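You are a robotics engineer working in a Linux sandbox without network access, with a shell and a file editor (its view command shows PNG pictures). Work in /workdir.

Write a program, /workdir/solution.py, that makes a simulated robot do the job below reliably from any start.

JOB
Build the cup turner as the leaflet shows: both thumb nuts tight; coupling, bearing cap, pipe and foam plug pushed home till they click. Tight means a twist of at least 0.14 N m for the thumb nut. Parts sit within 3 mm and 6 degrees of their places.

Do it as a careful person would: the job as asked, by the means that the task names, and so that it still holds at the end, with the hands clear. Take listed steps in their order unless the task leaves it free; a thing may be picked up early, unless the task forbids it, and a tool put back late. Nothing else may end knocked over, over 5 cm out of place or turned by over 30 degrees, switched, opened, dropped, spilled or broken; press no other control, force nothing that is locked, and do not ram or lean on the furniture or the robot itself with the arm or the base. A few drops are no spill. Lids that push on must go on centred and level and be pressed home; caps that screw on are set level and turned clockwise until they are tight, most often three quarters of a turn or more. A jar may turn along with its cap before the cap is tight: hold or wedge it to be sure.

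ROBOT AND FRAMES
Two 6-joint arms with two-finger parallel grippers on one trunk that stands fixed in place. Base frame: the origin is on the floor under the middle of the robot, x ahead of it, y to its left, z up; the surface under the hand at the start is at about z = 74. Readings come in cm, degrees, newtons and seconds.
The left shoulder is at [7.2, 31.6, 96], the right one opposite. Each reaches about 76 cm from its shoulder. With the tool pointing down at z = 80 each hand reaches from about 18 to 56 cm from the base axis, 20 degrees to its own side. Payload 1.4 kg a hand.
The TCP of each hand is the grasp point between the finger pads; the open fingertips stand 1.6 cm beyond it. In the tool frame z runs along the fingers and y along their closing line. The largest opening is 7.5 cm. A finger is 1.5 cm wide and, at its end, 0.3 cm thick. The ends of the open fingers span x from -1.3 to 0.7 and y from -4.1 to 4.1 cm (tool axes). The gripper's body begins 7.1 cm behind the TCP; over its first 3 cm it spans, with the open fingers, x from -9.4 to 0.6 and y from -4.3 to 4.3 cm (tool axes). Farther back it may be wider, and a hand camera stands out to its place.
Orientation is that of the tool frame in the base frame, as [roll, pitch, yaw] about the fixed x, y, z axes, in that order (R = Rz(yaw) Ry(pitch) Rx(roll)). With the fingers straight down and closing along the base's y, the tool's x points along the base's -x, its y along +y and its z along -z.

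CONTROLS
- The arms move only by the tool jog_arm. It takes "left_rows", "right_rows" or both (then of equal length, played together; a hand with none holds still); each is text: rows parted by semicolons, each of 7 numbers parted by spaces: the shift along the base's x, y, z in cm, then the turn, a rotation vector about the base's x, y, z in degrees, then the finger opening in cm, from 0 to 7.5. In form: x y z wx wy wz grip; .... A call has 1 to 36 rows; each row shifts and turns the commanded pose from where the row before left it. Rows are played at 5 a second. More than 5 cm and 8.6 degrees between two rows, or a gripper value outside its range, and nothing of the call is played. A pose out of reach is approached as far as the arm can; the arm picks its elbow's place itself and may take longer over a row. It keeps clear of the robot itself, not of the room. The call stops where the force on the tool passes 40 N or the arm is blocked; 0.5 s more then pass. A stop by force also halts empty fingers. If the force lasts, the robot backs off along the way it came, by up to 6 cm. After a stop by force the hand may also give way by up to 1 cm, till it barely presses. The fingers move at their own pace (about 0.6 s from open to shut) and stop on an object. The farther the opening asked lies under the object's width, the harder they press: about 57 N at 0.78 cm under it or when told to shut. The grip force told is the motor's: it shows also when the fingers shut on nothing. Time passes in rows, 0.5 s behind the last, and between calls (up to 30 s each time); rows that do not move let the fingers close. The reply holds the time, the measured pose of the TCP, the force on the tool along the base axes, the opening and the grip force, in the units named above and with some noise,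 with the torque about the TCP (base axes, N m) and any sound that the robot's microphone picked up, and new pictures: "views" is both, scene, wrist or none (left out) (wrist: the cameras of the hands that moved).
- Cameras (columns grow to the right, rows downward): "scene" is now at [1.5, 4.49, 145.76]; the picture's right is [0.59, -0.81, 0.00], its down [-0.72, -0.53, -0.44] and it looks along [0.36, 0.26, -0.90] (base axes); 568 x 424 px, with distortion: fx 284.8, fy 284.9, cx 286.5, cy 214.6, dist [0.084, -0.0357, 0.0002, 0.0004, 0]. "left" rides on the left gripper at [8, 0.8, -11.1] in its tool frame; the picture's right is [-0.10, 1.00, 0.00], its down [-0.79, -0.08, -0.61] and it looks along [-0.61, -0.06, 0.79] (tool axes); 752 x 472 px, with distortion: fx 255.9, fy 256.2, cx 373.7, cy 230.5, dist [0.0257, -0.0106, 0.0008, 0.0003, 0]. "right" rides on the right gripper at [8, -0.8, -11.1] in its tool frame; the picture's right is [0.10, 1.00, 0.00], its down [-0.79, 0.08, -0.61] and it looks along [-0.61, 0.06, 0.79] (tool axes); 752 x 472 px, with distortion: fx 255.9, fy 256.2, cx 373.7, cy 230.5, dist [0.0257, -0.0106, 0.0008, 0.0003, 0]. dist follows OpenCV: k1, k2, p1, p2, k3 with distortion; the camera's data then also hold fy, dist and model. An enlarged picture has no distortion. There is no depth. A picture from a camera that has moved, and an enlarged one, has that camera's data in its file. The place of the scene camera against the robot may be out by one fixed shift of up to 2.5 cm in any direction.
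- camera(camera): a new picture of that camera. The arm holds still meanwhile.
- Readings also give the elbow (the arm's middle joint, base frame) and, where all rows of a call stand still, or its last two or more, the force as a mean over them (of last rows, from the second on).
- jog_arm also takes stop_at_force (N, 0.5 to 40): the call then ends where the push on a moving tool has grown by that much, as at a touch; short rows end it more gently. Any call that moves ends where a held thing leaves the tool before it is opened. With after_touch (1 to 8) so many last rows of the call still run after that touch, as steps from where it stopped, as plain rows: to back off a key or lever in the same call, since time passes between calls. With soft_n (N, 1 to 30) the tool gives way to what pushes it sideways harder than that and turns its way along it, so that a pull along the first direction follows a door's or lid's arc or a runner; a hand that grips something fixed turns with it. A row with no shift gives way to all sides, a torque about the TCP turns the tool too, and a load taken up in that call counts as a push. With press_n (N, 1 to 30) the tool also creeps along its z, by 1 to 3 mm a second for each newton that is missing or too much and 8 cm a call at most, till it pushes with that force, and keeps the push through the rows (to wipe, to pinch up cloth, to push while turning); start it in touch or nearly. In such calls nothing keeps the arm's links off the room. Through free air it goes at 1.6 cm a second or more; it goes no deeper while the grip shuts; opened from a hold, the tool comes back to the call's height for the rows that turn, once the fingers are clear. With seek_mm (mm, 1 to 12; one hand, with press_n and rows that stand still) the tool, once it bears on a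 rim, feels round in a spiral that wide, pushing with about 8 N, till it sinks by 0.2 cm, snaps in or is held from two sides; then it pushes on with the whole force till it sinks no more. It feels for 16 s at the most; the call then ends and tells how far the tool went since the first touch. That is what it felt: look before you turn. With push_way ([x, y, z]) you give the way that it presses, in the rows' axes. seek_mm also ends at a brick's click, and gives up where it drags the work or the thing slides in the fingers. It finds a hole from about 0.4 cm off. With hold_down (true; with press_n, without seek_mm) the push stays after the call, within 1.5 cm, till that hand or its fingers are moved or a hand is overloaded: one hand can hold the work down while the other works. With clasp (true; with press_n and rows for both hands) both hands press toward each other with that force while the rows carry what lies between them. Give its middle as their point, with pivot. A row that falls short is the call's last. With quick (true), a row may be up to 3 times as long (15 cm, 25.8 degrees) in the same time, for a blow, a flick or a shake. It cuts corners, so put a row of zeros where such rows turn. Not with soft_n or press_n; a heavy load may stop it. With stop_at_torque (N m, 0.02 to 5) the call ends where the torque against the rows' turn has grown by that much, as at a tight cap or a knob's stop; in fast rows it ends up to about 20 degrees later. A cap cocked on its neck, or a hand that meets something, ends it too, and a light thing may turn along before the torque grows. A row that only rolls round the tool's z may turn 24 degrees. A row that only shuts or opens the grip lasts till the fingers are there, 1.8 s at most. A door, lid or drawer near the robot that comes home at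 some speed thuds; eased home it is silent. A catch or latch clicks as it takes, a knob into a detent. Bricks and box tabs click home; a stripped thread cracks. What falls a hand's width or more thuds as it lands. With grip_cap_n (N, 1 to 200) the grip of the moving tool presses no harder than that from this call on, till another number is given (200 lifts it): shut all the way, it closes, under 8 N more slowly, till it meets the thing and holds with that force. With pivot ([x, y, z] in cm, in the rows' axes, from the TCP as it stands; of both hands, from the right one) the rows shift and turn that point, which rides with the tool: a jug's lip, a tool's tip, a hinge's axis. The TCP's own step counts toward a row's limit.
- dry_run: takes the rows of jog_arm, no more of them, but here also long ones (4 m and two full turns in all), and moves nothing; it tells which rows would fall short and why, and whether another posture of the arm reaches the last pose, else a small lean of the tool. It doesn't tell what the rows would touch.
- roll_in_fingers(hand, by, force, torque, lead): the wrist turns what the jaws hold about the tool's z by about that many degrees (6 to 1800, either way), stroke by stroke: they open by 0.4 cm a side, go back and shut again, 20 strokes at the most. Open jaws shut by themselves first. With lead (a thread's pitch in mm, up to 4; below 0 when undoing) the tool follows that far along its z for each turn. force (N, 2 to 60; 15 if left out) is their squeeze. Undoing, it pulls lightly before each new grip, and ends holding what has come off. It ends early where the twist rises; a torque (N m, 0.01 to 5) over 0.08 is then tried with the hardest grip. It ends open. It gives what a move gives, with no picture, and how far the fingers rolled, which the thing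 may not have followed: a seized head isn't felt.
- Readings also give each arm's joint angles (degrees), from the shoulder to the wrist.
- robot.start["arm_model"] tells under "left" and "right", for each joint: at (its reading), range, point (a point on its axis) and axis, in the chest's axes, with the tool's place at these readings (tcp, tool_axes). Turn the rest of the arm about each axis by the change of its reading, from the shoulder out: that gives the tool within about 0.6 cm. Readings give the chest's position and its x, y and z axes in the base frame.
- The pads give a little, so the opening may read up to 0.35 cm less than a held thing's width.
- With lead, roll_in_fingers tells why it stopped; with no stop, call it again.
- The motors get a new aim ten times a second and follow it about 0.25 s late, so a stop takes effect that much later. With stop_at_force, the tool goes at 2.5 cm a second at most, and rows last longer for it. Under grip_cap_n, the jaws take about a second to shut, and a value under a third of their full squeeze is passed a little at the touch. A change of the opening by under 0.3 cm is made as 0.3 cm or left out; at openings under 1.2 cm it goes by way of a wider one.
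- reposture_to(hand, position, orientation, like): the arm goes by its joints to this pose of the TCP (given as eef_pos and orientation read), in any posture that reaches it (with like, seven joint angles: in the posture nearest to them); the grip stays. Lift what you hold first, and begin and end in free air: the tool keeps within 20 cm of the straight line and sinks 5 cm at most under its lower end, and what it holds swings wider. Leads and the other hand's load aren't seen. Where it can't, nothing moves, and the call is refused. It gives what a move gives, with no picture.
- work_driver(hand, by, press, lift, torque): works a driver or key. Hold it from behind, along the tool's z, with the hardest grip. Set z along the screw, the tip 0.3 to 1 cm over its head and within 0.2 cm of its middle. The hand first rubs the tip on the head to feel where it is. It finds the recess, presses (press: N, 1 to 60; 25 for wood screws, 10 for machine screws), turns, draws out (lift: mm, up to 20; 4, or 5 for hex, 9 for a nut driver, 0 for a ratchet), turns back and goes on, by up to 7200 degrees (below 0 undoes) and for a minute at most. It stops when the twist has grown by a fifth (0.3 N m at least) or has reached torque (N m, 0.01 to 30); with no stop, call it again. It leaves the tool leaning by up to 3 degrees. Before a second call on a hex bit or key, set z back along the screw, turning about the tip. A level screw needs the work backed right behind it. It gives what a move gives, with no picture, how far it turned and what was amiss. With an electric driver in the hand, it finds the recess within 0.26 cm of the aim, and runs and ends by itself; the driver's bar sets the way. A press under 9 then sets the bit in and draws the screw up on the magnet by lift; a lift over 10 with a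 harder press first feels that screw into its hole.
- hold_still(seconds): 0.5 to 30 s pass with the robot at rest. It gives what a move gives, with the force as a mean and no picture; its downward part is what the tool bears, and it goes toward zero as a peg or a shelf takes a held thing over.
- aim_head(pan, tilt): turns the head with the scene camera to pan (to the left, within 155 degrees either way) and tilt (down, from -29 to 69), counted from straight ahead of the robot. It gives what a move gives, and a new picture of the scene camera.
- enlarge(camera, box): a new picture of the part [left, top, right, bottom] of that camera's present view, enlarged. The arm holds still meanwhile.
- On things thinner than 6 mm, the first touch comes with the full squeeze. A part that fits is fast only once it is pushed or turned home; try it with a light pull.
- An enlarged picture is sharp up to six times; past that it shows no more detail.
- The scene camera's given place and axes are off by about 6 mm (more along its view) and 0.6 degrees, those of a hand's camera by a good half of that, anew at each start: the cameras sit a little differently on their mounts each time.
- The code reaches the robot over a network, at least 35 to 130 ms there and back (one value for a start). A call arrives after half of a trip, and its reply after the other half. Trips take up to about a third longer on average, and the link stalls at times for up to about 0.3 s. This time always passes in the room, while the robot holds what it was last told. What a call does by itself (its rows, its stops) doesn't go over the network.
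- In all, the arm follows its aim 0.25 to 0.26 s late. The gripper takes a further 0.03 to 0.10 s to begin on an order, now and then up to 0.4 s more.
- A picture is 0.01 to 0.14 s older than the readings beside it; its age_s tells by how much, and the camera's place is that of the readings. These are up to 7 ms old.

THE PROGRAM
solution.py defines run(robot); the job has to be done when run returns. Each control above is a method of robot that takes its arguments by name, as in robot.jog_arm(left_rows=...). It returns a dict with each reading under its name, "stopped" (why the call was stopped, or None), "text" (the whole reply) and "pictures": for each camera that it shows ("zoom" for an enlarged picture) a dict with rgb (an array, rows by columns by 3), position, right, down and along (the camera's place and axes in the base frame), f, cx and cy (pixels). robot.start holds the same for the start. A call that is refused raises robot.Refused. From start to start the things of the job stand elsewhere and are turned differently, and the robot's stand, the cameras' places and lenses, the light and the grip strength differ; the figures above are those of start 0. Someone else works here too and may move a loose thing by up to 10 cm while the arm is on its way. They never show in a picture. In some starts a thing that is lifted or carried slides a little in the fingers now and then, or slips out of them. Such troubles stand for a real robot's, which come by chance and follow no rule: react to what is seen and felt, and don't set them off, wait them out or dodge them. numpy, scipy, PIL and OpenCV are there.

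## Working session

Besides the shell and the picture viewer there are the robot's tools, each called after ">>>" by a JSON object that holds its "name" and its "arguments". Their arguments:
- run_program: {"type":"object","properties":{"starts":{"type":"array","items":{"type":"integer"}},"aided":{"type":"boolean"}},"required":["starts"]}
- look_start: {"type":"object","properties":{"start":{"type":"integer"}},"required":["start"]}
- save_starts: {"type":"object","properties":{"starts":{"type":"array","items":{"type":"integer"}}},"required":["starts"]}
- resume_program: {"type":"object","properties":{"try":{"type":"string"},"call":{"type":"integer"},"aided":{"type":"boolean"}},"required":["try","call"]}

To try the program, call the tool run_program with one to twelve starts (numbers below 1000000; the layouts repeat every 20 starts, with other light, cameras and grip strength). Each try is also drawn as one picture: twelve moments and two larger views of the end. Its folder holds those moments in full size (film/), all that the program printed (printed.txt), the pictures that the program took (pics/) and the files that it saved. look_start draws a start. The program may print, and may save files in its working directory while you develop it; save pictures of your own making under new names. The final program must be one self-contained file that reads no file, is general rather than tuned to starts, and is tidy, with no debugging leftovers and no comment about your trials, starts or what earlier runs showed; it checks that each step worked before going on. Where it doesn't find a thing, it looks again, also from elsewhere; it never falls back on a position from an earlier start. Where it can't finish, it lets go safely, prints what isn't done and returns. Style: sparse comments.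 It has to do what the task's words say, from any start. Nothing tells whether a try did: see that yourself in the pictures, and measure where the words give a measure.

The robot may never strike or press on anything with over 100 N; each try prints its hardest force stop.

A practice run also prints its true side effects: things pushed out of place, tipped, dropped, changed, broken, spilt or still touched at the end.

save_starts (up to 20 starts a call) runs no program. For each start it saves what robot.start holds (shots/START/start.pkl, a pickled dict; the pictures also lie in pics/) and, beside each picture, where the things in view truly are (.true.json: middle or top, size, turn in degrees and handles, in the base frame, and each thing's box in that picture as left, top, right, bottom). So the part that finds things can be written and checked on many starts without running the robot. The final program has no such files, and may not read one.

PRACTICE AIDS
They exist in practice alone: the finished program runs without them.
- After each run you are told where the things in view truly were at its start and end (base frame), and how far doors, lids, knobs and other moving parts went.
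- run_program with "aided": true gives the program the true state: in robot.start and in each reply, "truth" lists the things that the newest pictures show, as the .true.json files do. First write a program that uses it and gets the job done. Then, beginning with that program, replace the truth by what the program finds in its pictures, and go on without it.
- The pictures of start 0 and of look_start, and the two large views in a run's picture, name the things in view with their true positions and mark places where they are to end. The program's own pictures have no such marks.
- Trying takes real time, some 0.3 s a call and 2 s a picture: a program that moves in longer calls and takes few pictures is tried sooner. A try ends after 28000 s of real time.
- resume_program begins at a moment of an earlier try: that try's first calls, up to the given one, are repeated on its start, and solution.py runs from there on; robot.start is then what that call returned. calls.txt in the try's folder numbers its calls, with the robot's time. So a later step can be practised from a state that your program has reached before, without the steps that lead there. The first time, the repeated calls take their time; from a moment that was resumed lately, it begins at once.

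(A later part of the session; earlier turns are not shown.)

```bash
cd /workdir && cat src/h_move.py && sed -n 1,80p src/f_scene.py
```

```text
# ---------------------------------------------------------------- moving

def tremor(moving, still):
    """A fading tremor that frees the joints of their friction."""
    sizes = np.r_[np.full(moving - 1, 1.8), np.linspace(2, 0.8, still), 0]
    return np.outer(sizes * (-1) ** np.arange(len(sizes)), FRICTION * (1, 1, -1, 1, -1, 1))


class Mover(Scene):
    def other(self, arm):
        return self.right if arm is self.left else self.left

    def jog(self, plans, **options):
        """Plays the joint aims of one or both arms; tells why it stopped, if it did."""
        rows = {arm: [] for arm in plans}
        for aims in zip(*plans.values()):
            count = max(arm.strides(arm.aim, aim, 3 if 'quick' in options else 1) for arm, aim in zip(plans, aims))
            for arm, aim in zip(plans, aims):
                rows[arm] += arm.rows(arm.aim, aim, count)
                arm.aim = aim
        for k in range(0, max(map(len, rows.values())), 36):
            texts = {arm.side + '_rows': ';'.join(rows[arm][k:k + 36]) for arm in plans}
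            stopped = self.call('jog_arm', views='none', **texts, **options)['stopped']
            if stopped:
                for arm in plans:
                    arm.aim = arm.q
                return stopped

    def follow(self, arm, path):
        """Moves through free air."""
        if np.isnan(path).any():
            raise Trouble('a pose is out of reach')
        if self.jog({arm: arm.aims(path)}):
            raise Trouble(f'the {arm.side} arm was stopped')
        arm.aim = arm.q + np.clip(arm.aim - arm.q, -1.3 * FRICTION, 1.3 * FRICTION)
        if norm(gap(arm.forward(arm.q), arm.forward(path[-1]))[:3]) > 4:
            raise Trouble(f'the {arm.side} arm fell short')

    def slide(self, arm, T, pace=1.0):
        self.follow(arm, arm.line(T, pace))

    def shake(self, arm, path, rows=9, **options):
        if np.isnan(path).any():
            raise Trouble('a pose is out of reach')
        if self.jog({arm: np.concatenate([path, [path[-1]] * rows]) + tremor(len(path), rows)}, **options):
            raise Trouble(f'the {arm.side} arm was stopped')

    def settle(self, arm, T, within=0.1, tip=None):
        """Brings the tool, or its point tip, within that distance of its place in free air."""
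        for gain in (0.75, 0.5, 0.4, 0.3):
            miss = gap(arm.T, T)
            lever = 0 * Z if tip is None else tip - arm.T[:3, 3]
            if norm(miss[:3] + np.cross(miss[3:], lever) * RAD) < within and norm(miss[3:]) < 7 * within:
                return
            if norm(miss[:3]) > 0.5 and arm.force @ unit(miss[:3]) < -11:
                raise Trouble(f'the {arm.side} hand meets something')
            self.shake(arm, arm.readings_for(T[None]))
            arm.aim = arm.aim + gain * (arm.q - arm.aim)

    def fingers(self, arm, opening, **options):
        arm.order = float(np.clip(opening, 0, WIDEST))
        self.jog({arm: [arm.aim]}, **options)

    def clutter(self, without=()):
        """The things on the table, and the space around the work that has not been looked at."""
        (low, high), every = self.span(), (-150, 150)
        blocks = [block(every, (high, 150), (0, 150)), block((10, 150), (-150, low), (70, 82)),
                  block((72 if self.things['leaflet'].known else 50, 150), every, (70, 101))]
        for kit, frame in [(board.kit[0], board.T @ board.kit[1]) for board in self.boards() if board.kit]:
            blocks += carried([b for name in kit for b in RAILS.get(name, [])], frame)
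        return blocks + [b for thing in self.known() if thing not in without for b in carried(thing.shape.blocks, thing.T)]

    def room(self, arm, without=(), extra=()):
        """What an arm has to keep clear of."""
        blocks = self.clutter((arm.held, *without)) + carried([block((-30, 60), (-150, 150), (-10, 0))], self.table.T)
        if not all(self.things[name].known for name in HOLDERS):
            blocks.append(block((10, 150), (-150, 150), (70, 88)))
        if self.other(arm) not in without:
            blocks += self.other(arm).blocks()
        return Solids(blocks + list(extra))

    def clearance(self, arm, room, q, hand):
        true = arm.true(q)
        return min(room.clearance(moved(arm.forward(true), hand)), room.clearance(arm.link_balls(true)),
                   TRUNK.clearance(moved(arm.forward(q), hand)) + 0.7)

    def load(self, arm, opening):
        hand = arm.hand_balls(opening)
        return np.concatenate([hand, moved(arm.held.local, arm.held.shape.balls)]) if arm.held else hand

    def route(self, arm, goal, opening):
        """Joint readings that lead to the goal with room to spare."""
        room, hand, random = self.room(arm), self.load(arm, opening), self.belief.random
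        ends = [(arm.forward(q)[:3, 3], self.clearance(arm, room, q, hand)) for q in (arm.q, goal)]

        def steps(points, pace):
            legs = []
                n = max(norm((b - a)[:3]) / 4.2, norm((b - a)[3:]) / 7.5) / pace
                legs.append(np.linspace(a, b, int(n) + 2)[1:])
            return np.concatenate(legs)

        def free(points, spare):
            for q in random.permutation(steps(points, 0.5)):
                at = arm.forward(q)[:3, 3]
                need = min([spare] + [c - 0.25 + 0.15 * norm(at - p) for p, c in ends])
                if self.clearance(arm, room, q, hand) < need:
                    return False
            return True

        routes = [[arm.q, goal]]
        for k in range(260):
            lifts = np.array([[0, -1, -0.3, 0.6, 0, 0]]) * random.uniform(2, 14 + k / 8, (2, 1))
            vias = np.array([arm.q, goal]) + lifts + random.normal(size=(2, 6)) * k / 14
            vias = np.clip(vias, np.maximum(LOW + 2, (-180, -90, 26, -90, 0, -180)), HIGH - 2)
            routes.append([arm.q, *[vias, vias[:1], vias[1:], [vias.mean(0)]][k % 4], goal])
        routes.sort(key=lambda points: len(steps(points, 0.5)))
        for spare in (2.2, 1.0):
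            for points in routes:
                if free(points, spare):
                    return steps(points, 0.75 if arm.held else 1.0)
        raise Trouble(f'the {arm.side} arm finds no way')

    def travel(self, arm, T, opening=None):
        goal = arm.readings_for(T) if T.shape == (4, 4) else T
        if np.isnan(goal).any():
            raise Trouble('a pose is out of reach')
        opening = arm.opening if opening is None else opening
        path = self.route(arm, goal, max(opening, arm.opening))
        if not arm.held:
            arm.order = opening
        self.follow(arm, np.concatenate([path, [goal]]))

    def park(self, arm):
        goal = np.array([-88.0, -25, 112, 70, 90, 0])
        if np.abs(arm.q - goal).max() > 4 and not arm.held:
            self.travel(arm, goal)


# ---------------------------------------------------------------- the scene, and looking at it

class Thing(Node):
    def __init__(self, name, shape):
        super().__init__()
        self.name, self.shape, self.item = name, shape, Item(shape.mesh, self)
        self.known = self.doubtful = self.fitted = False
        self.kit, self.twins = None, shape.twins

    def corners(self):
        return apply(self.T, self.shape.mesh.corners)

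    def middle(self):
        return apply(self.T, self.shape.mesh.middle)

    def placed(self):
        return self.known and (not isinstance(self.parent, Thing) or self.parent.placed())

    def play(self, lost=False):
        """How far it may have given way since it was last seen."""
        if isinstance(self.parent, Arm):
            return np.array([0.3, 0.03, 0.3, 1, 6, 1])
        if self.fitted:
            return np.array([0.08, 0.03, 0.05, 0.3, 2.5, 0.3]) if 'upright' in self.name else spread(0.1, 1.5)
        if 'board' in self.name:
            return np.array([1, 1, 0, 0, 0, 2]) * lost
        return np.array([0.3, 0.3, 0.03, 0.3, 0.3, 12 / self.shape.mesh.radius])


class Scene:
    def __init__(self, robot):
        self.robot, self.belief, self.sounds = robot, Belief(), ''
        self.left, self.right = self.arms = [Arm(robot, side, self.belief) for side in ('left', 'right')]
        self.table = Node(local=pose((35, 20, 74)))
        self.belief.reset(self.table, (0, 0, 0.3, 0.05, 0.05, 0))
        trunk = Node()
        self.belief.reset(trunk, spread(1.2, 0))
        self.head = Node(Node(trunk, camera_pose(robot.start['pictures']['scene'])))
        self.belief.reset(self.head, spread((0.6, 0.6, 0.9), 0.6))
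        self.cameras = {'scene': self.head, 'left': self.left.camera, 'right': self.right.camera}
        self.lenses = {name: Picture(robot.start['pictures'][name], node) for name, node in self.cameras.items()}
        for lens in self.lenses.values():
            lens.balance()
        self.things = {name: Thing(name, shape) for name, shape in make_shapes().items()}
        for thing in self.things.values():
            self.belief.reset(thing, np.zeros(6))
        self.plate = Item(Mesh(box((-10, 16.5), (-43, 43.3), (84, 86))), Node())
        self.limbs = [Mesh(lathe([(0, -3), (r, -3), (r, norm(np.subtract(b, a)) + 3), (0, norm(np.subtract(b, a)) + 3)],
                                 pose(a, between(Z, np.subtract(b, a))), 8)) for _, a, b, r in self.left.links]

    def call(self, name, **arguments):
        try:
            reply = getattr(self.robot, name)(**arguments)
        except self.robot.Refused as refusal:
            raise Trouble(f'the robot refused a call ({refusal})')
        self.sounds += reply.get('heard') or ''
        if 'left_eef_pos' in reply:
            for arm in self.arms:
                arm.read(reply)
        return reply

    def clicked(self):
        return 'snap' in self.sounds or 'click' in self.sounds

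    def known(self):
        return [thing for thing in self.things.values() if thing.placed()]

    def supports(self):
        return [thing for thing in self.known() if thing.shape.top]

    def boards(self):
        return [thing for thing in self.supports() if thing.name != 'base']

    def span(self):
        """How far the place of work reaches to the right and to the left."""
        ys = [board.T[1, 3] for board in self.boards()]
        if len(ys) < 2:
            ys = [self.robot.start[arm.side + '_eef_pos'][1] for arm in self.arms]
```

```bash
cd /workdir && cat src/j_hand.py
```

```text
# ---------------------------------------------------------------- taking and placing

# gates: how far short of its seat a part's tip meets something. proud: how far short it stays under a light push.
# within: how near to that it has to come. force: the most that a push fit is given. spare: room for shut fingers.
Seat = namedtuple('Seat', 'host at way gates tip scatter proud within force spare', defaults=[0, 0.2, 0, 0.05])
SEATS = {
    'motor upright': Seat('base', (-11.5, 0, 2.1), -Z, [1.5], (0, 0, -1.5), (0.1, 0.1, 0)),
    'pipe upright': Seat('base', (-0.5, 0, 2.1), -Z, [1.5], (0, 0, -1.5), (0.1, 0.1, 0)),
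    'drip tray': Seat('base', (8.49, 0, 2.6), -Z, [0.4], (0, 0, -0.9), (0.12, 0.12, 0), 0, 0.13),
    'motor': Seat('motor upright', (0.02, 0, 7.5), -Z, [3.4], (0, 0, 0), (0.12, 0.05, 0)),
    'clamp bar': Seat('motor upright', (0, 0, 10.5), -Z, [2.15], (0, 0, -0.6), (0.1, 0.1, 0)),
    'first nut': Seat('motor upright', (0, 3.7, 11.75), -Z, [0.96], (0, 0, -0.65), (0.1, 0.1, 0), 0.62, 0.11),
    'second nut': Seat('motor upright', (0, -3.7, 11.75), -Z, [0.96], (0, 0, -0.65), (0.1, 0.1, 0), 0.62, 0.11),
    'coupling': Seat('motor', (3.35, 0, 0), -X, [1.25], (-1.8, 0, 0), (0, 0.15, 0.15), 0.93, 0.2, 10),
    'bush': Seat('pipe upright', (0, 0, 7.5), -Z, [2.35], (0, 0, 0), (0.1, 0.02, 0)),
    'bearing cap': Seat('pipe upright', (0, 0, 9.7), -Z, [1.0], (0, 0, 0), (0.1, 0.12, 0), 0.13, 0.3, 23, 0.3),
    'pipe': Seat('coupling', (10, 0, 0), -X, [8.55, 1.8], (-10, 0, 0), (0, 0.2, 0.2), 0.9, 0.45, 20),
    'foam plug': Seat('pipe', (8.8, 0, 0), -X, [3.4], (-2.2, 0, 0), (0, 0.2, 0.2), 0.5, 1.0, 16),
}
LEAN = 4.2  # degrees by which the motor upright gives way in its slot
MARGINS = 1.1, 0.5  # between an open finger and the part
Way = namedtuple('Way', 'cost arm pick meeting place opening', defaults=[None] * 5)


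class Planner(Finder):
    def __init__(self, robot):
        super().__init__(robot)
        self.whim = 0
        for shape in {thing.shape for thing in self.things.values()}:
            own, kept = Solids(shape.blocks), []
            for grip in shape.grips:
                hand = self.left.hand_balls(grip.width + 0.8)
                hand[hand[:, 2] < -3, 3] += 0.1
                if own.clearance(moved(grip.T, hand)) > 0.15:
                    kept.append(grip)
            shape.grips = kept

    def seat(self, thing):
        """The pose that a part is to have, and the direction in which it goes there."""
        seat = SEATS[thing.name]
        host = self.things[seat.host].T
        if thing.name == 'pipe':
            host = pose(host[:3, 3], between(host[:3, 0], self.things['bush'].T[:3, 3] - host[:3, 3]) @ host[:3, :3])
        return host @ pose(seat.at), host[:3, :3] @ seat.way

    def way_out(self, thing):
        """The shift that frees a part from where it is."""
        return -self.seat(thing)[1] * (SEATS[thing.name].gates[0] + 2) if thing.fitted else 4 * Z

    def picks(self, arm, thing, shift=(0, 0, 0)):
        """The grips with which an arm holds a part, or can pick it up where it is or that far off."""
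        if isinstance(thing.parent, Arm):
            return [Grip(inv(thing.local), arm.width)] * (thing is arm.held)
        twins, room = thing.twins, self.room(arm, (thing, self.other(arm)))
        station = Station(arm, thing.shape.grips, shifted(thing.T, shift) @ twins, self.way_out(thing), room, MARGINS,
                          spare=SEATS[thing.name].spare if thing.fitted else 0.05)
        return [grip._replace(T=twins[t] @ grip.T, cost=grip.cost + self.whim * self.belief.random.random())
                for t, grip in station.offers()]

    @contextlib.contextmanager
    def foreseen(self, thing):
        """Pictures the parts that come before this one as fitted."""
        parts = [self.things[name] for name in itertools.takewhile(thing.name.__ne__, SEATS)]
        saved = [(part.parent, part.local, part.known) for part in parts]
        for part in parts:
            part.parent, part.local, part.known = self.things[SEATS[part.name].host], pose(SEATS[part.name].at), True
        try:
            yield
        finally:
            for part, state in zip(parts, saved):
                part.parent, part.local, part.known = state

    def handy(self, thing, shift=(0, 0, 0)):
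        """Whether a part, where it is or that far off, can be picked up when its turn comes."""
        with self.foreseen(thing):
            return any(len(self.picks(arm, thing, shift)) > 1 for arm in self.arms)

    def target(self, arm, thing, grips):
        (T, way), seat, room = self.seat(thing), SEATS[thing.name], self.room(arm, (thing, self.other(arm)))
        push = 16 * way if seat.force else None
        return Station(arm, grips, T @ thing.twins, -way * (seat.gates[0] + 2), room, (0.45,), push, seat.spare)

    def free_spots(self, thing):
        """Points on the table or a board with room for the thing."""
        size, found = thing.shape.mesh.radius + 1.5, []
        places = [b for board in self.boards() if board.kit for name, at in board.kit[0].items()
                  for b in carried(self.things[name].shape.blocks, board.T @ board.kit[1] @ pose(at))]
        for support in [self.table] + self.boards():
            spots = np.insert(PLAN[::8, ::8].reshape(-1, 2), 2, self.top_of(support) + 0.5, 1)
            free = Solids(self.clutter((thing, support)) + places).distances(spots).min(0) > size + 1
            if support is self.table:
                free &= spots[:, 0] > self.front() + size + 2
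            else:
                free &= (np.abs(apply(inv(support.T), spots)) < support.shape.mesh.corners.max(0) - size)[:, :2].all(1)
            found += list(spots[free & (spots[:, 0] > 24)] - 0.5 * Z)
        return found

    def shelf(self, thing, fitters, anyhow=False):
        """An outlet of places where a part may be put down, each with the cost of going on from there."""
        def remoteness(spot):
            return sum(max(norm((spot - a.shoulder)[:2]) - 44, 0) for a in self.arms) + abs(spot[0] - 36) / 4

        def outlet(arm, _, grips):
            station = Station(arm, grips, (places[:, None] @ thing.twins).reshape(-1, 4, 4), 4 * Z, rooms[arm], (0.45,))
            station.rough += np.repeat(onward, len(thing.twins))
            return station

        shape, spots = thing.shape, []
        for spot in sorted(self.free_spots(thing), key=remoteness):
            if len(spots) < 6 and all(norm(spot - other) > 5 for other in spots):
                spots.append(spot)
        yaws = about(2, np.arange(0, 180 if len(thing.twins) <= 4 else 1, 30))
        lies = [shifted(T, height * Z) for T in shape.stands for height in (0.4, 1.1)] if anyhow else shape.stands[:1]
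        places = np.reshape([shifted(yaw @ T, spot) for T in lies for spot in spots for yaw in yaws], (-1, 4, 4))
        rooms = {arm: self.room(arm, (thing, self.other(arm))) for arm in self.arms}
        onward = np.full(len(places), 25.0)
        with self.foreseen(thing):
            for arm in fitters:
                target = self.target(arm, thing, shape.grips)
                wanted = [grip for _, grip in target.offers()]
                stations = [Station(arm, wanted, T @ thing.twins, 4 * Z, target.room, MARGINS) for T in places]
                onward = np.minimum(onward, [station.cheapest()[2].cost for station in stations])
        return outlet

    def way(self, thing, picks, outlet, arms):
        """The cheapest way to bring a part to an outlet with one of the arms, straight or from hand to hand."""
        ways = []
        for arm in arms:
            station = outlet(arm, thing, picks[arm])
            g, t, grip = station.cheapest()
            if g is not None:
                ways.append(Way(grip.cost, arm, picks[arm][g], None, station.places[t], grip.opening))
        if all(way.cost > 18 for way in ways):
            rooms = {arm: self.room(arm, (thing, self.other(arm))) for arm in self.arms}
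            for taker, giver in zip(arms, map(self.other, arms)):
                takes = [grip for _, grip in outlet(taker, thing, thing.shape.grips).offers()] if picks[giver] else []
                found = meeting(thing.twins, giver, picks[giver], taker, takes, rooms, self.table.T[2, 3])
                if found.T is not None:
                    ways.append(Way(found.cost + 3, giver, found.given, found))
        say('ways', thing.name, outlet.__name__, [len(p) for p in picks.values()], [(w.cost, w.arm.side, bool(w.meeting)) for w in ways])
        return min(ways, key=lambda way: way.cost, default=None)

    def sweep(self, thing, way, length):
        """The arm, its first pose and its opening for pushing a part that far along the table, if there is room."""
        own, floor = Solids(carried(thing.shape.blocks, thing.T)), self.top_of(thing.parent) + 0.35
        fork = min(0.5 * np.ptp(thing.corners() @ np.cross(Z, way)), 4)
        rooms = {arm: self.room(arm, (thing, self.other(arm))) for arm in self.arms}
        shifts = np.array([k * (length + 0.7) * way + h * Z for k in np.linspace(0, 1, 5) for h in (0, 4)])
        for opening, side, lean, flip, arm in itertools.product((fork, 0), (0, -12, 12), (0, -15, 15, -30, 30, -45, 45),
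                                                                HALF_TURN, self.arms):
            R = rot(heading(way) * Z) @ rot(side * X) @ rot((180 + lean) * Y)
            hand, T = arm.hand_balls(opening), pose(thing.middle(), R) @ flip @ pose(-TIP * Z)
            T[2, 3] += floor - moved(T, hand[hand[:, 2] > 0])[:, 2].min()
            while own.clearance(moved(T, hand)) < 0.6:
                T = shifted(T, -0.2 * way)
            poses = shifted(np.tile(T, (len(shifts), 1, 1)), shifts)
            if arm.ease(poses).min() > 4 and all(self.clearance(arm, rooms[arm], q, hand) > 0.25
                                                 for q in arm.readings_for(poses)):
                return arm, T, opening

    def sweeps(self, thing):
        """Pushes that keep a part on what it lies on; first those that are sure to bring it within grip."""
        support, axis = thing.parent, thing.T[:3, 2]
        clutter, body = Solids(self.clutter((thing, support))), moved(thing.T, thing.shape.balls)
        ways = about(2, heading(support.T[:3, 0]) + 15 * self.belief.random.permutation(24))[:, :3, 0]
        least, rolls = min(clutter.clearance(body) - 0.15, 0.3), 'nut' in thing.name and abs(axis[2]) < 0.3
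        for (sure, length), way in itertools.product(((1, 4), (1, 7), (1, 10), (0, 3)), ways):
            goal = thing.middle() + length * way
            if (self.under(thing, goal, 1.5 * (support is not self.table)) == [support]
                    and goal[0] > min(self.front() + 2, thing.middle()[0]) and (not rolls or abs(way @ axis) > 0.8)
                    and all(clutter.clearance(moved(pose(k * way), body)) > least for k in range(1, length + 1))
                    and (not sure or self.handy(thing, length * way))):
                found = self.sweep(thing, way, length)
                if found:
                    yield *found, length * way


class Handler(Planner):
    def leave(self, arm):
        """Backs out of a tight place."""
        shift, arm.exit = arm.exit, None
        if shift is not None:
            self.slide(arm, shifted(arm.T, shift), 0.8)

    def take(self, arm, thing, grip):
        """Closes the fingers on a thing."""
        self.travel(arm, thing.T @ grip.T @ BACK_OFF, grip.opening)
        least = 0.3 - 0.06 * self.whim  # a part may hardly show in the hand's shadow
        self.expect(thing, self.picture(arm.side), least=least)
        arm.exit = -4.5 * arm.T[:3, 2]
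        self.slide(arm, thing.T @ grip.T @ pose((0, 0, -1.5)))
        point = (thing.T @ grip.T)[:3, 3]
        self.expect(thing, self.picture(arm.side, np.clip(thing.corners(), point - 6, point + 6), 2.0), 0.1, least)
        self.slide(arm, thing.T @ grip.T @ pose((0, 0, -0.3)), 0.5)
        if thing.name == 'base':
            self.settle(arm, thing.T @ grip.T @ pose((0, 0, -0.6)), 0.13)
            self.feed(arm, thing.T @ grip.T, -3 * Z)
        else:
            self.settle(arm, thing.T @ grip.T, 0.13)
        soft = thing.name == 'foam plug'
        self.fingers(arm, (grip.width - 1.2) * soft, grip_cap_n=7 if soft else 200)
        if soft:
            self.jog({arm: [arm.aim] * 5})
        say('gripped', thing.name, grip.width, arm.opening, gap(thing.T @ grip.T, arm.T))
        if not grip.width - 0.7 - soft < arm.opening < grip.width + 0.3:
            thing.doubtful = not (thing.fitted or isinstance(thing.parent, Arm))
            raise Trouble(f'the fingers missed the {thing.name}')
        self.attach(thing, arm, (1, 0, 1, 0, 1, 0), (0.04, 0.04, 0.04, 0.7, 0.7, 0.7))
        pads = thing.local @ grip.T
        thing.local = pose(pads[:3, 3] * (1, 0, 1), between(pads[:3, 1], Y) @ pads[:3, :3]) @ inv(grip.T)
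        arm.held, arm.width, arm.hold, arm.exit, thing.fitted = thing, grip.width, arm.opening, None, False
        if soft:
            squash = np.diag([1, arm.opening / grip.width, 1])
            thing.item = Item(thing.shape.mesh, thing, pose(R=grip.T[:3, :3] @ squash @ grip.T[:3, :3].T))

    def let_go(self, arm, opening):
        with contextlib.suppress(Trouble):
            self.shake(arm, arm.q[None], 3)
        self.fingers(arm, opening, grip_cap_n=200)
        thing, arm.held, arm.exit = arm.held, None, -4.5 * arm.T[:3, 2]
        thing.item = Item(thing.shape.mesh, thing)

    def weigh_hold(self, arm, own, before):
        """Settles with a second camera whether a part whose edges fit poorly has slid down in the fingers."""
        thing, camera = arm.held, 'scene'
        if not self.in_view(camera, thing.middle(), thing.shape.mesh.radius, 0.4):
            self.witness(arm, thing.middle())
            camera = self.other(arm).side
        pics = [own, self.picture(camera, thing.corners(), 3)] if self.in_view(camera, thing.middle(), 2) else [own]
        down, start, found = unit(-arm.T[2, :3] * (1, 0, 1)), self.belief.state(), []
        slides = np.arange(0, min(1.2 * thing.shape.mesh.radius, 3.1), 0.6)
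        for local in [thing.local] + [shifted(before, slide * down) for slide in slides]:
            self.belief.restore(start)
            thing.local = local
            self.belief.loosen(thing, thing.play())
            scores = [self.match(pic).get(thing, (0.3, 0))[0] for pic in pics]
            found.append((np.mean(scores) - 0.03 * norm(gap(before, thing.local)[:3]), self.belief.state()))
            say('      weigh', camera, gap(before, thing.local), scores)
        self.belief.restore(max(found, key=lambda entry: entry[0])[1])

    def check_hold(self, arm, *others):
        """Looks how the part sits in the fingers, and tells whether it has stayed as it was."""
        thing, before = arm.held, arm.held.local
        if arm.opening < arm.hold - 0.6:
            raise Trouble(f'the {thing.name} has slipped out')
        pic = self.picture(arm.side)
        if self.refit(thing, pic)[0] < 0.47 or norm(gap(before, thing.local)[:3]) > 0.5:
            self.weigh_hold(arm, pic, before)
        for other in others:
            self.expect(other, pic, 0.05)
        slip = gap(before, thing.local)
        say('hold', slip, arm.opening - arm.hold)
        return norm(slip[:3]) < 0.5 and norm(slip[3:]) < 8

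    def feed(self, arm, T, force):
        """Creeps to the pose T, and pushes there with that force."""
        path = arm.line(T, max(0.2, norm(gap(arm.T, T)[:3]) / 16))
        lead = arm.give(path[-1], arm.T[:3, 3], force)
        self.shake(arm, np.concatenate([path, path[-1] + np.outer((0.35, 0.7, 1), lead)]), 4)

    def comes_along(self, arm, host):
        """Whether the part that bore the held one has been lifted with it."""
        pic, start, scores = self.picture(arm.side), self.belief.state(), []
        for rise in (0, -self.short(arm.held) * self.seat(arm.held)[1]):
            host.local = inv(host.parent.T) @ shifted(host.T, rise)
            scores.append(self.match(pic).get(host, (0, 0))[0])
            self.belief.restore(start)
        say('comes along', scores)
        return scores[1] > scores[0] + 0.1

    def pick_up(self, arm, thing, grip):
        self.park(self.other(arm))
        shift = self.way_out(thing)
        host, lay, fitted = thing.parent, thing.T, thing.fitted
        self.take(arm, thing, grip)
        start = arm.T
        self.shake(arm, arm.line(shifted(start, 1.2 * unit(shift)), 0.6), 3)
        say('lifted', arm.force, gap(start, arm.T))
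        stuck = arm.force @ unit(shift) < -5.5 and not self.whim % 2
        if stuck or fitted and shift[2] > 1 and self.comes_along(arm, host):
            self.slide(arm, start, 0.6)
            self.let_go(arm, grip.opening)
            self.deposit(thing, host, lay, spread(0.2, 2), arm)
            thing.fitted = fitted
            raise Trouble(f'the {thing.name} does not come free')
        self.slide(arm, shifted(start, shift), 0.7)

    def hand_over(self, giver, thing, found):
        taker = self.other(giver)
        self.park(taker)
        self.travel(giver, found.T @ found.given.T)
        if self.check_hold(giver):
            self.take(taker, thing, found.taken)
            giver.held, giver.exit = None, -4.5 * giver.T[:3, 2]
            self.fingers(giver, giver.width + 0.8, grip_cap_n=200)
            self.leave(giver)
            self.park(giver)

    def put_down(self, arm, thing, T, opening):
        support = self.under(thing, T[:3, 3], 0)[0]
        local = inv(support.T) @ T

        def above(height):
            return shifted(support.T @ local, height * Z) @ inv(thing.local)

        self.travel(arm, above(4))
        self.check_hold(arm)
        arm.exit = 4 * Z
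        self.slide(arm, above(0.8), 0.7)
        self.feed(arm, above(-0.25), -2 * Z)
        self.let_go(arm, opening)
        fall = apply(support.T @ local, thing.shape.mesh.corners)[:, 2].min() - self.top_of(support)
        self.deposit(thing, support, shifted(support.T @ local, -fall * Z), (0.3, 0.3, 0.04, 0.5, 0.5, 3), arm)
        thing.doubtful = fall > 0.3
        self.leave(arm)
        self.expect(thing, self.picture(arm.side))

    def nudge(self, thing):
        """Pushes a part that no grip gets at to a place where one does."""
        found = not isinstance(thing.parent, Arm) and not thing.fitted and next(self.sweeps(thing), None)
        if not found:
            raise Trouble(f'no grip is found for the {thing.name}')
        arm, T, opening, shift = found
        say('nudge', thing.name, arm.side, shift, T[:3, 2], opening)
        local = inv(thing.T) @ T
        self.park(self.other(arm))
        self.travel(arm, shifted(T, 4 * Z), opening)
        self.expect(thing, self.picture(arm.side))
        arm.exit = 4 * Z
        self.slide(arm, shifted(thing.T @ local, 0.8 * Z), 0.7)
        self.settle(arm, thing.T @ local, 0.15)
        self.slide(arm, shifted(thing.T @ local, shift + 0.7 * unit(shift)), 0.5)
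        self.slide(arm, shifted(arm.T, -unit(shift)), 0.5)
        self.deposit(thing, thing.parent, shifted(thing.T, shift), (0.8, 0.8, 0.1, 1, 1, 10), arm)
        thing.doubtful = True
        self.leave(arm)

    def find_at_seat(self, thing):
        """Looks whether a part that was lost close to its seat has stayed there."""
        (T, way), seat, last = self.seat(thing), SEATS[thing.name], thing.T
        if norm((last - T)[:3, 3]) < seat.gates[0] + 4 and T[2, 3] > self.table.T[2, 3] + 5:
            camera, _ = self.look_at(thing, 24, 50, point=T[:3, 3] + 3 * Z)
            self.register(self.picture(camera))
            pic = self.picture(camera, apply(T, thing.shape.mesh.corners), 2)
            for short in (seat.proud, seat.gates[-1]):
                self.put(thing, self.things[seat.host], shifted(T, -short * way), spread(0.15, 2))
                score, count = self.refit(thing, pic)
                if score > 0.5 and count > 40 and norm((thing.T - T)[:3, 3]) < short + 0.5:
                    thing.fitted = True
                    return
            self.put(thing, self.table, last, spread(0, 0))
            thing.known = False

    def locate(self, thing):
        if not self.confirm(thing) and thing.parent and thing.name in SEATS:
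            with contextlib.suppress(Trouble):
                self.find_at_seat(thing)
        if not thing.known:
            self.search([thing], thing.middle() if thing.parent else None)
        if not thing.known:
            raise Trouble(f'the {thing.name} is not found')

    def advance(self, thing, picks, fitters, way=None):
        """Takes the next step of a way; without one, the part is laid down or pushed for a new grip."""
        way = way or any(picks.values()) and self.way(thing, picks, self.shelf(thing, fitters), self.arms)
        if not way and isinstance(thing.parent, Arm):
            way = self.way(thing, picks, self.shelf(thing, [], True), self.arms)
        if not way:
            self.nudge(thing)
        elif way.arm.held is not thing:
            self.pick_up(way.arm, thing, way.pick)
        elif way.meeting:
            self.hand_over(way.arm, thing, way.meeting)
        else:
            self.put_down(way.arm, thing, way.place, way.opening)

    def make_way(self, thing):
        """Moves a loose part aside if the work would shut it in."""
        for _ in range(8):
            if not isinstance(thing.parent, Arm) and thing.known and self.handy(thing):
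                return
            if thing.known and not thing.doubtful:
                self.advance(thing, {arm: self.picks(arm, thing) for arm in self.arms}, self.arms)
            self.locate(thing)

    def fetch(self, thing, fitters):
        """Brings a part to just before its seat; tells the arm that holds it, and its place and opening there."""
        for _ in range(10):
            self.locate(thing)
            picks = {arm: self.picks(arm, thing) for arm in self.arms}
            way = self.way(thing, picks, self.target, fitters)
            if way and way.arm.held is thing and not way.meeting:
                twin = inv(self.seat(thing)[0]) @ way.place
                self.park(self.other(way.arm))
                self.travel(way.arm, self.offered(thing, twin, SEATS[thing.name].gates[0] + 2))
                if self.check_hold(way.arm, self.things['base']):
                    return way.arm, twin, way.opening
            else:
                self.advance(thing, picks, fitters, way)
        raise Trouble(f'no grip is found for the {thing.name}')

    def short(self, thing):
        """How far the part's tip is from its seat along the way in."""
        (T, way), tip = self.seat(thing), SEATS[thing.name].tip
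        return (apply(T, tip) - apply(thing.T, tip)) @ way

    def lean(self, name):
        """How far the lean of its upright has taken a part toward the pipe's end."""
        seat = SEATS[name]
        return (apply(self.things[seat.host].local, seat.at) - seat.at - SEATS[seat.host].at)[0]

    def offered(self, thing, twin, short, aside=(0, 0, 0)):
        """The tool's pose with the held part that far short of its seat."""
        T, way = self.seat(thing)
        return shifted(T @ pose(aside) @ twin, -way * short) @ inv(thing.local)

    def witness(self, arm, tip):
        """Has the other hand look at a point from across this hand's line of sight."""
        other, sight = self.other(arm), unit(tip - arm.camera.T[:3, 3])
        if other.exit is None and not (self.in_view(other.side, tip, 2) and norm(tip - other.camera.T[:3, 3]) < 36):
            ahead = self.seat(arm.held)[1] * np.clip(self.short(arm.held) + 1, 0, 11)
            later = [b for shift in (ahead / 2, ahead, -4 * Z) for b in carried(arm.blocks(), pose(shift))]
            with contextlib.suppress(Trouble):
                self.look_at(arm.held, 22, 60, np.cross(sight, Z), [sight], tip, later)
                self.register(self.picture(other.side))

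    def watch_tip(self, arm, thing, all_eyes):
        tip = apply(thing.T, SEATS[thing.name].tip)
        own = self.in_view(arm.side, tip, 1)
        self.close_look(arm.side, tip, 3 if own else 30)
        if all_eyes or thing.name == 'bearing cap':
            self.witness(arm, tip)
        if all_eyes or not own:
            for camera in (self.other(arm).side, 'scene'):
                if self.in_view(camera, tip, 2):
                    self.close_look(camera, tip, 5)

    def insert(self, arm, thing, twin):
        """Feeds the held part into its seat with a light push, trying a little to the side where it catches."""
        seat, way = SEATS[thing.name], self.seat(thing)[1]
        bite = 0.6 if seat.way[2] else 1.6

        def reaches(short, within, aside, force):
            self.feed(arm, self.offered(thing, twin, short - 0.15, aside), force * way)
            say('fed', self.short(thing), arm.force, inv(self.seat(thing)[0])[:3, :3] @ (thing.T - self.seat(thing)[0])[:3, 3])
            off = norm(np.cross(apply(thing.T, seat.tip) - apply(self.seat(thing)[0], seat.tip), way))
            return self.short(thing) < short + within and off < (1.1 if seat.way[2] else 0.8) or self.clicked()

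        for gate, end in zip(seat.gates, [g + 0.6 for g in seat.gates[1:]] + [seat.proud]):
            within, force = (seat.within, 3) if gate == seat.gates[-1] else (0.9, 0.5)
            arm.exit = -way * (seat.gates[0] + 2 - gate)
            for attempt in range(18):
                a = attempt * 2.4
                aside = np.array([np.cos(a), np.sin(a), np.cos(a)]) * seat.scatter * np.sqrt(attempt / 3)
                if attempt % 6 == 0:
                    self.slide(arm, self.offered(thing, twin, gate + 0.5), 0.6)
                    if attempt:
                        self.check_hold(arm)
                    self.watch_tip(arm, thing, attempt > 0)
                    self.settle(arm, self.offered(thing, twin, gate + 0.3, aside), 0.08, apply(thing.T, seat.tip))
                else:
                    self.shake(arm, arm.line(self.offered(thing, twin, gate + 0.3, aside), 0.4), 5)
                    self.settle(arm, self.offered(thing, twin, gate + 0.3, aside), 0.16, apply(thing.T, seat.tip))
                say('try', attempt, aside, self.short(thing))
                give = 7.5 * LEAN * RAD + self.lean('motor') if gate == seat.gates[-1] and not seat.way[2] else 0
                if gate - end > 1.5 * bite:
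                    if not reaches(gate - 0.8 * bite, 0.24, aside, 0.5):
                        continue
                    aside = 0 * aside
                if reaches(end - give, within, aside, force):
                    break
            else:
                raise Trouble(f'the {thing.name} does not go in')
        arm.exit = -way * (seat.gates[0] + 2 - self.short(thing))

    def release(self, arm, thing, opening, short=0.0):
        """Lets go of a part that is in its seat, or that far short of it, and looks whether it stays there."""
        self.let_go(arm, opening)
        T, way = self.seat(thing)
        self.put(thing, self.things[SEATS[thing.name].host], shifted(T, -short * way), spread(0.1, 1.5))
        thing.fitted = True
        self.leave(arm)
        self.expect(thing, self.picture(arm.side))
        miss = gap(shifted(self.seat(thing)[0], -short * way), thing.T)
        say(thing.name, 'sits', miss)
        if norm(miss[:3]) > 0.35 + short / 2 or thing.shape.apart(T, thing.T) > 9:
            raise Trouble(f'the {thing.name} does not sit right')
```

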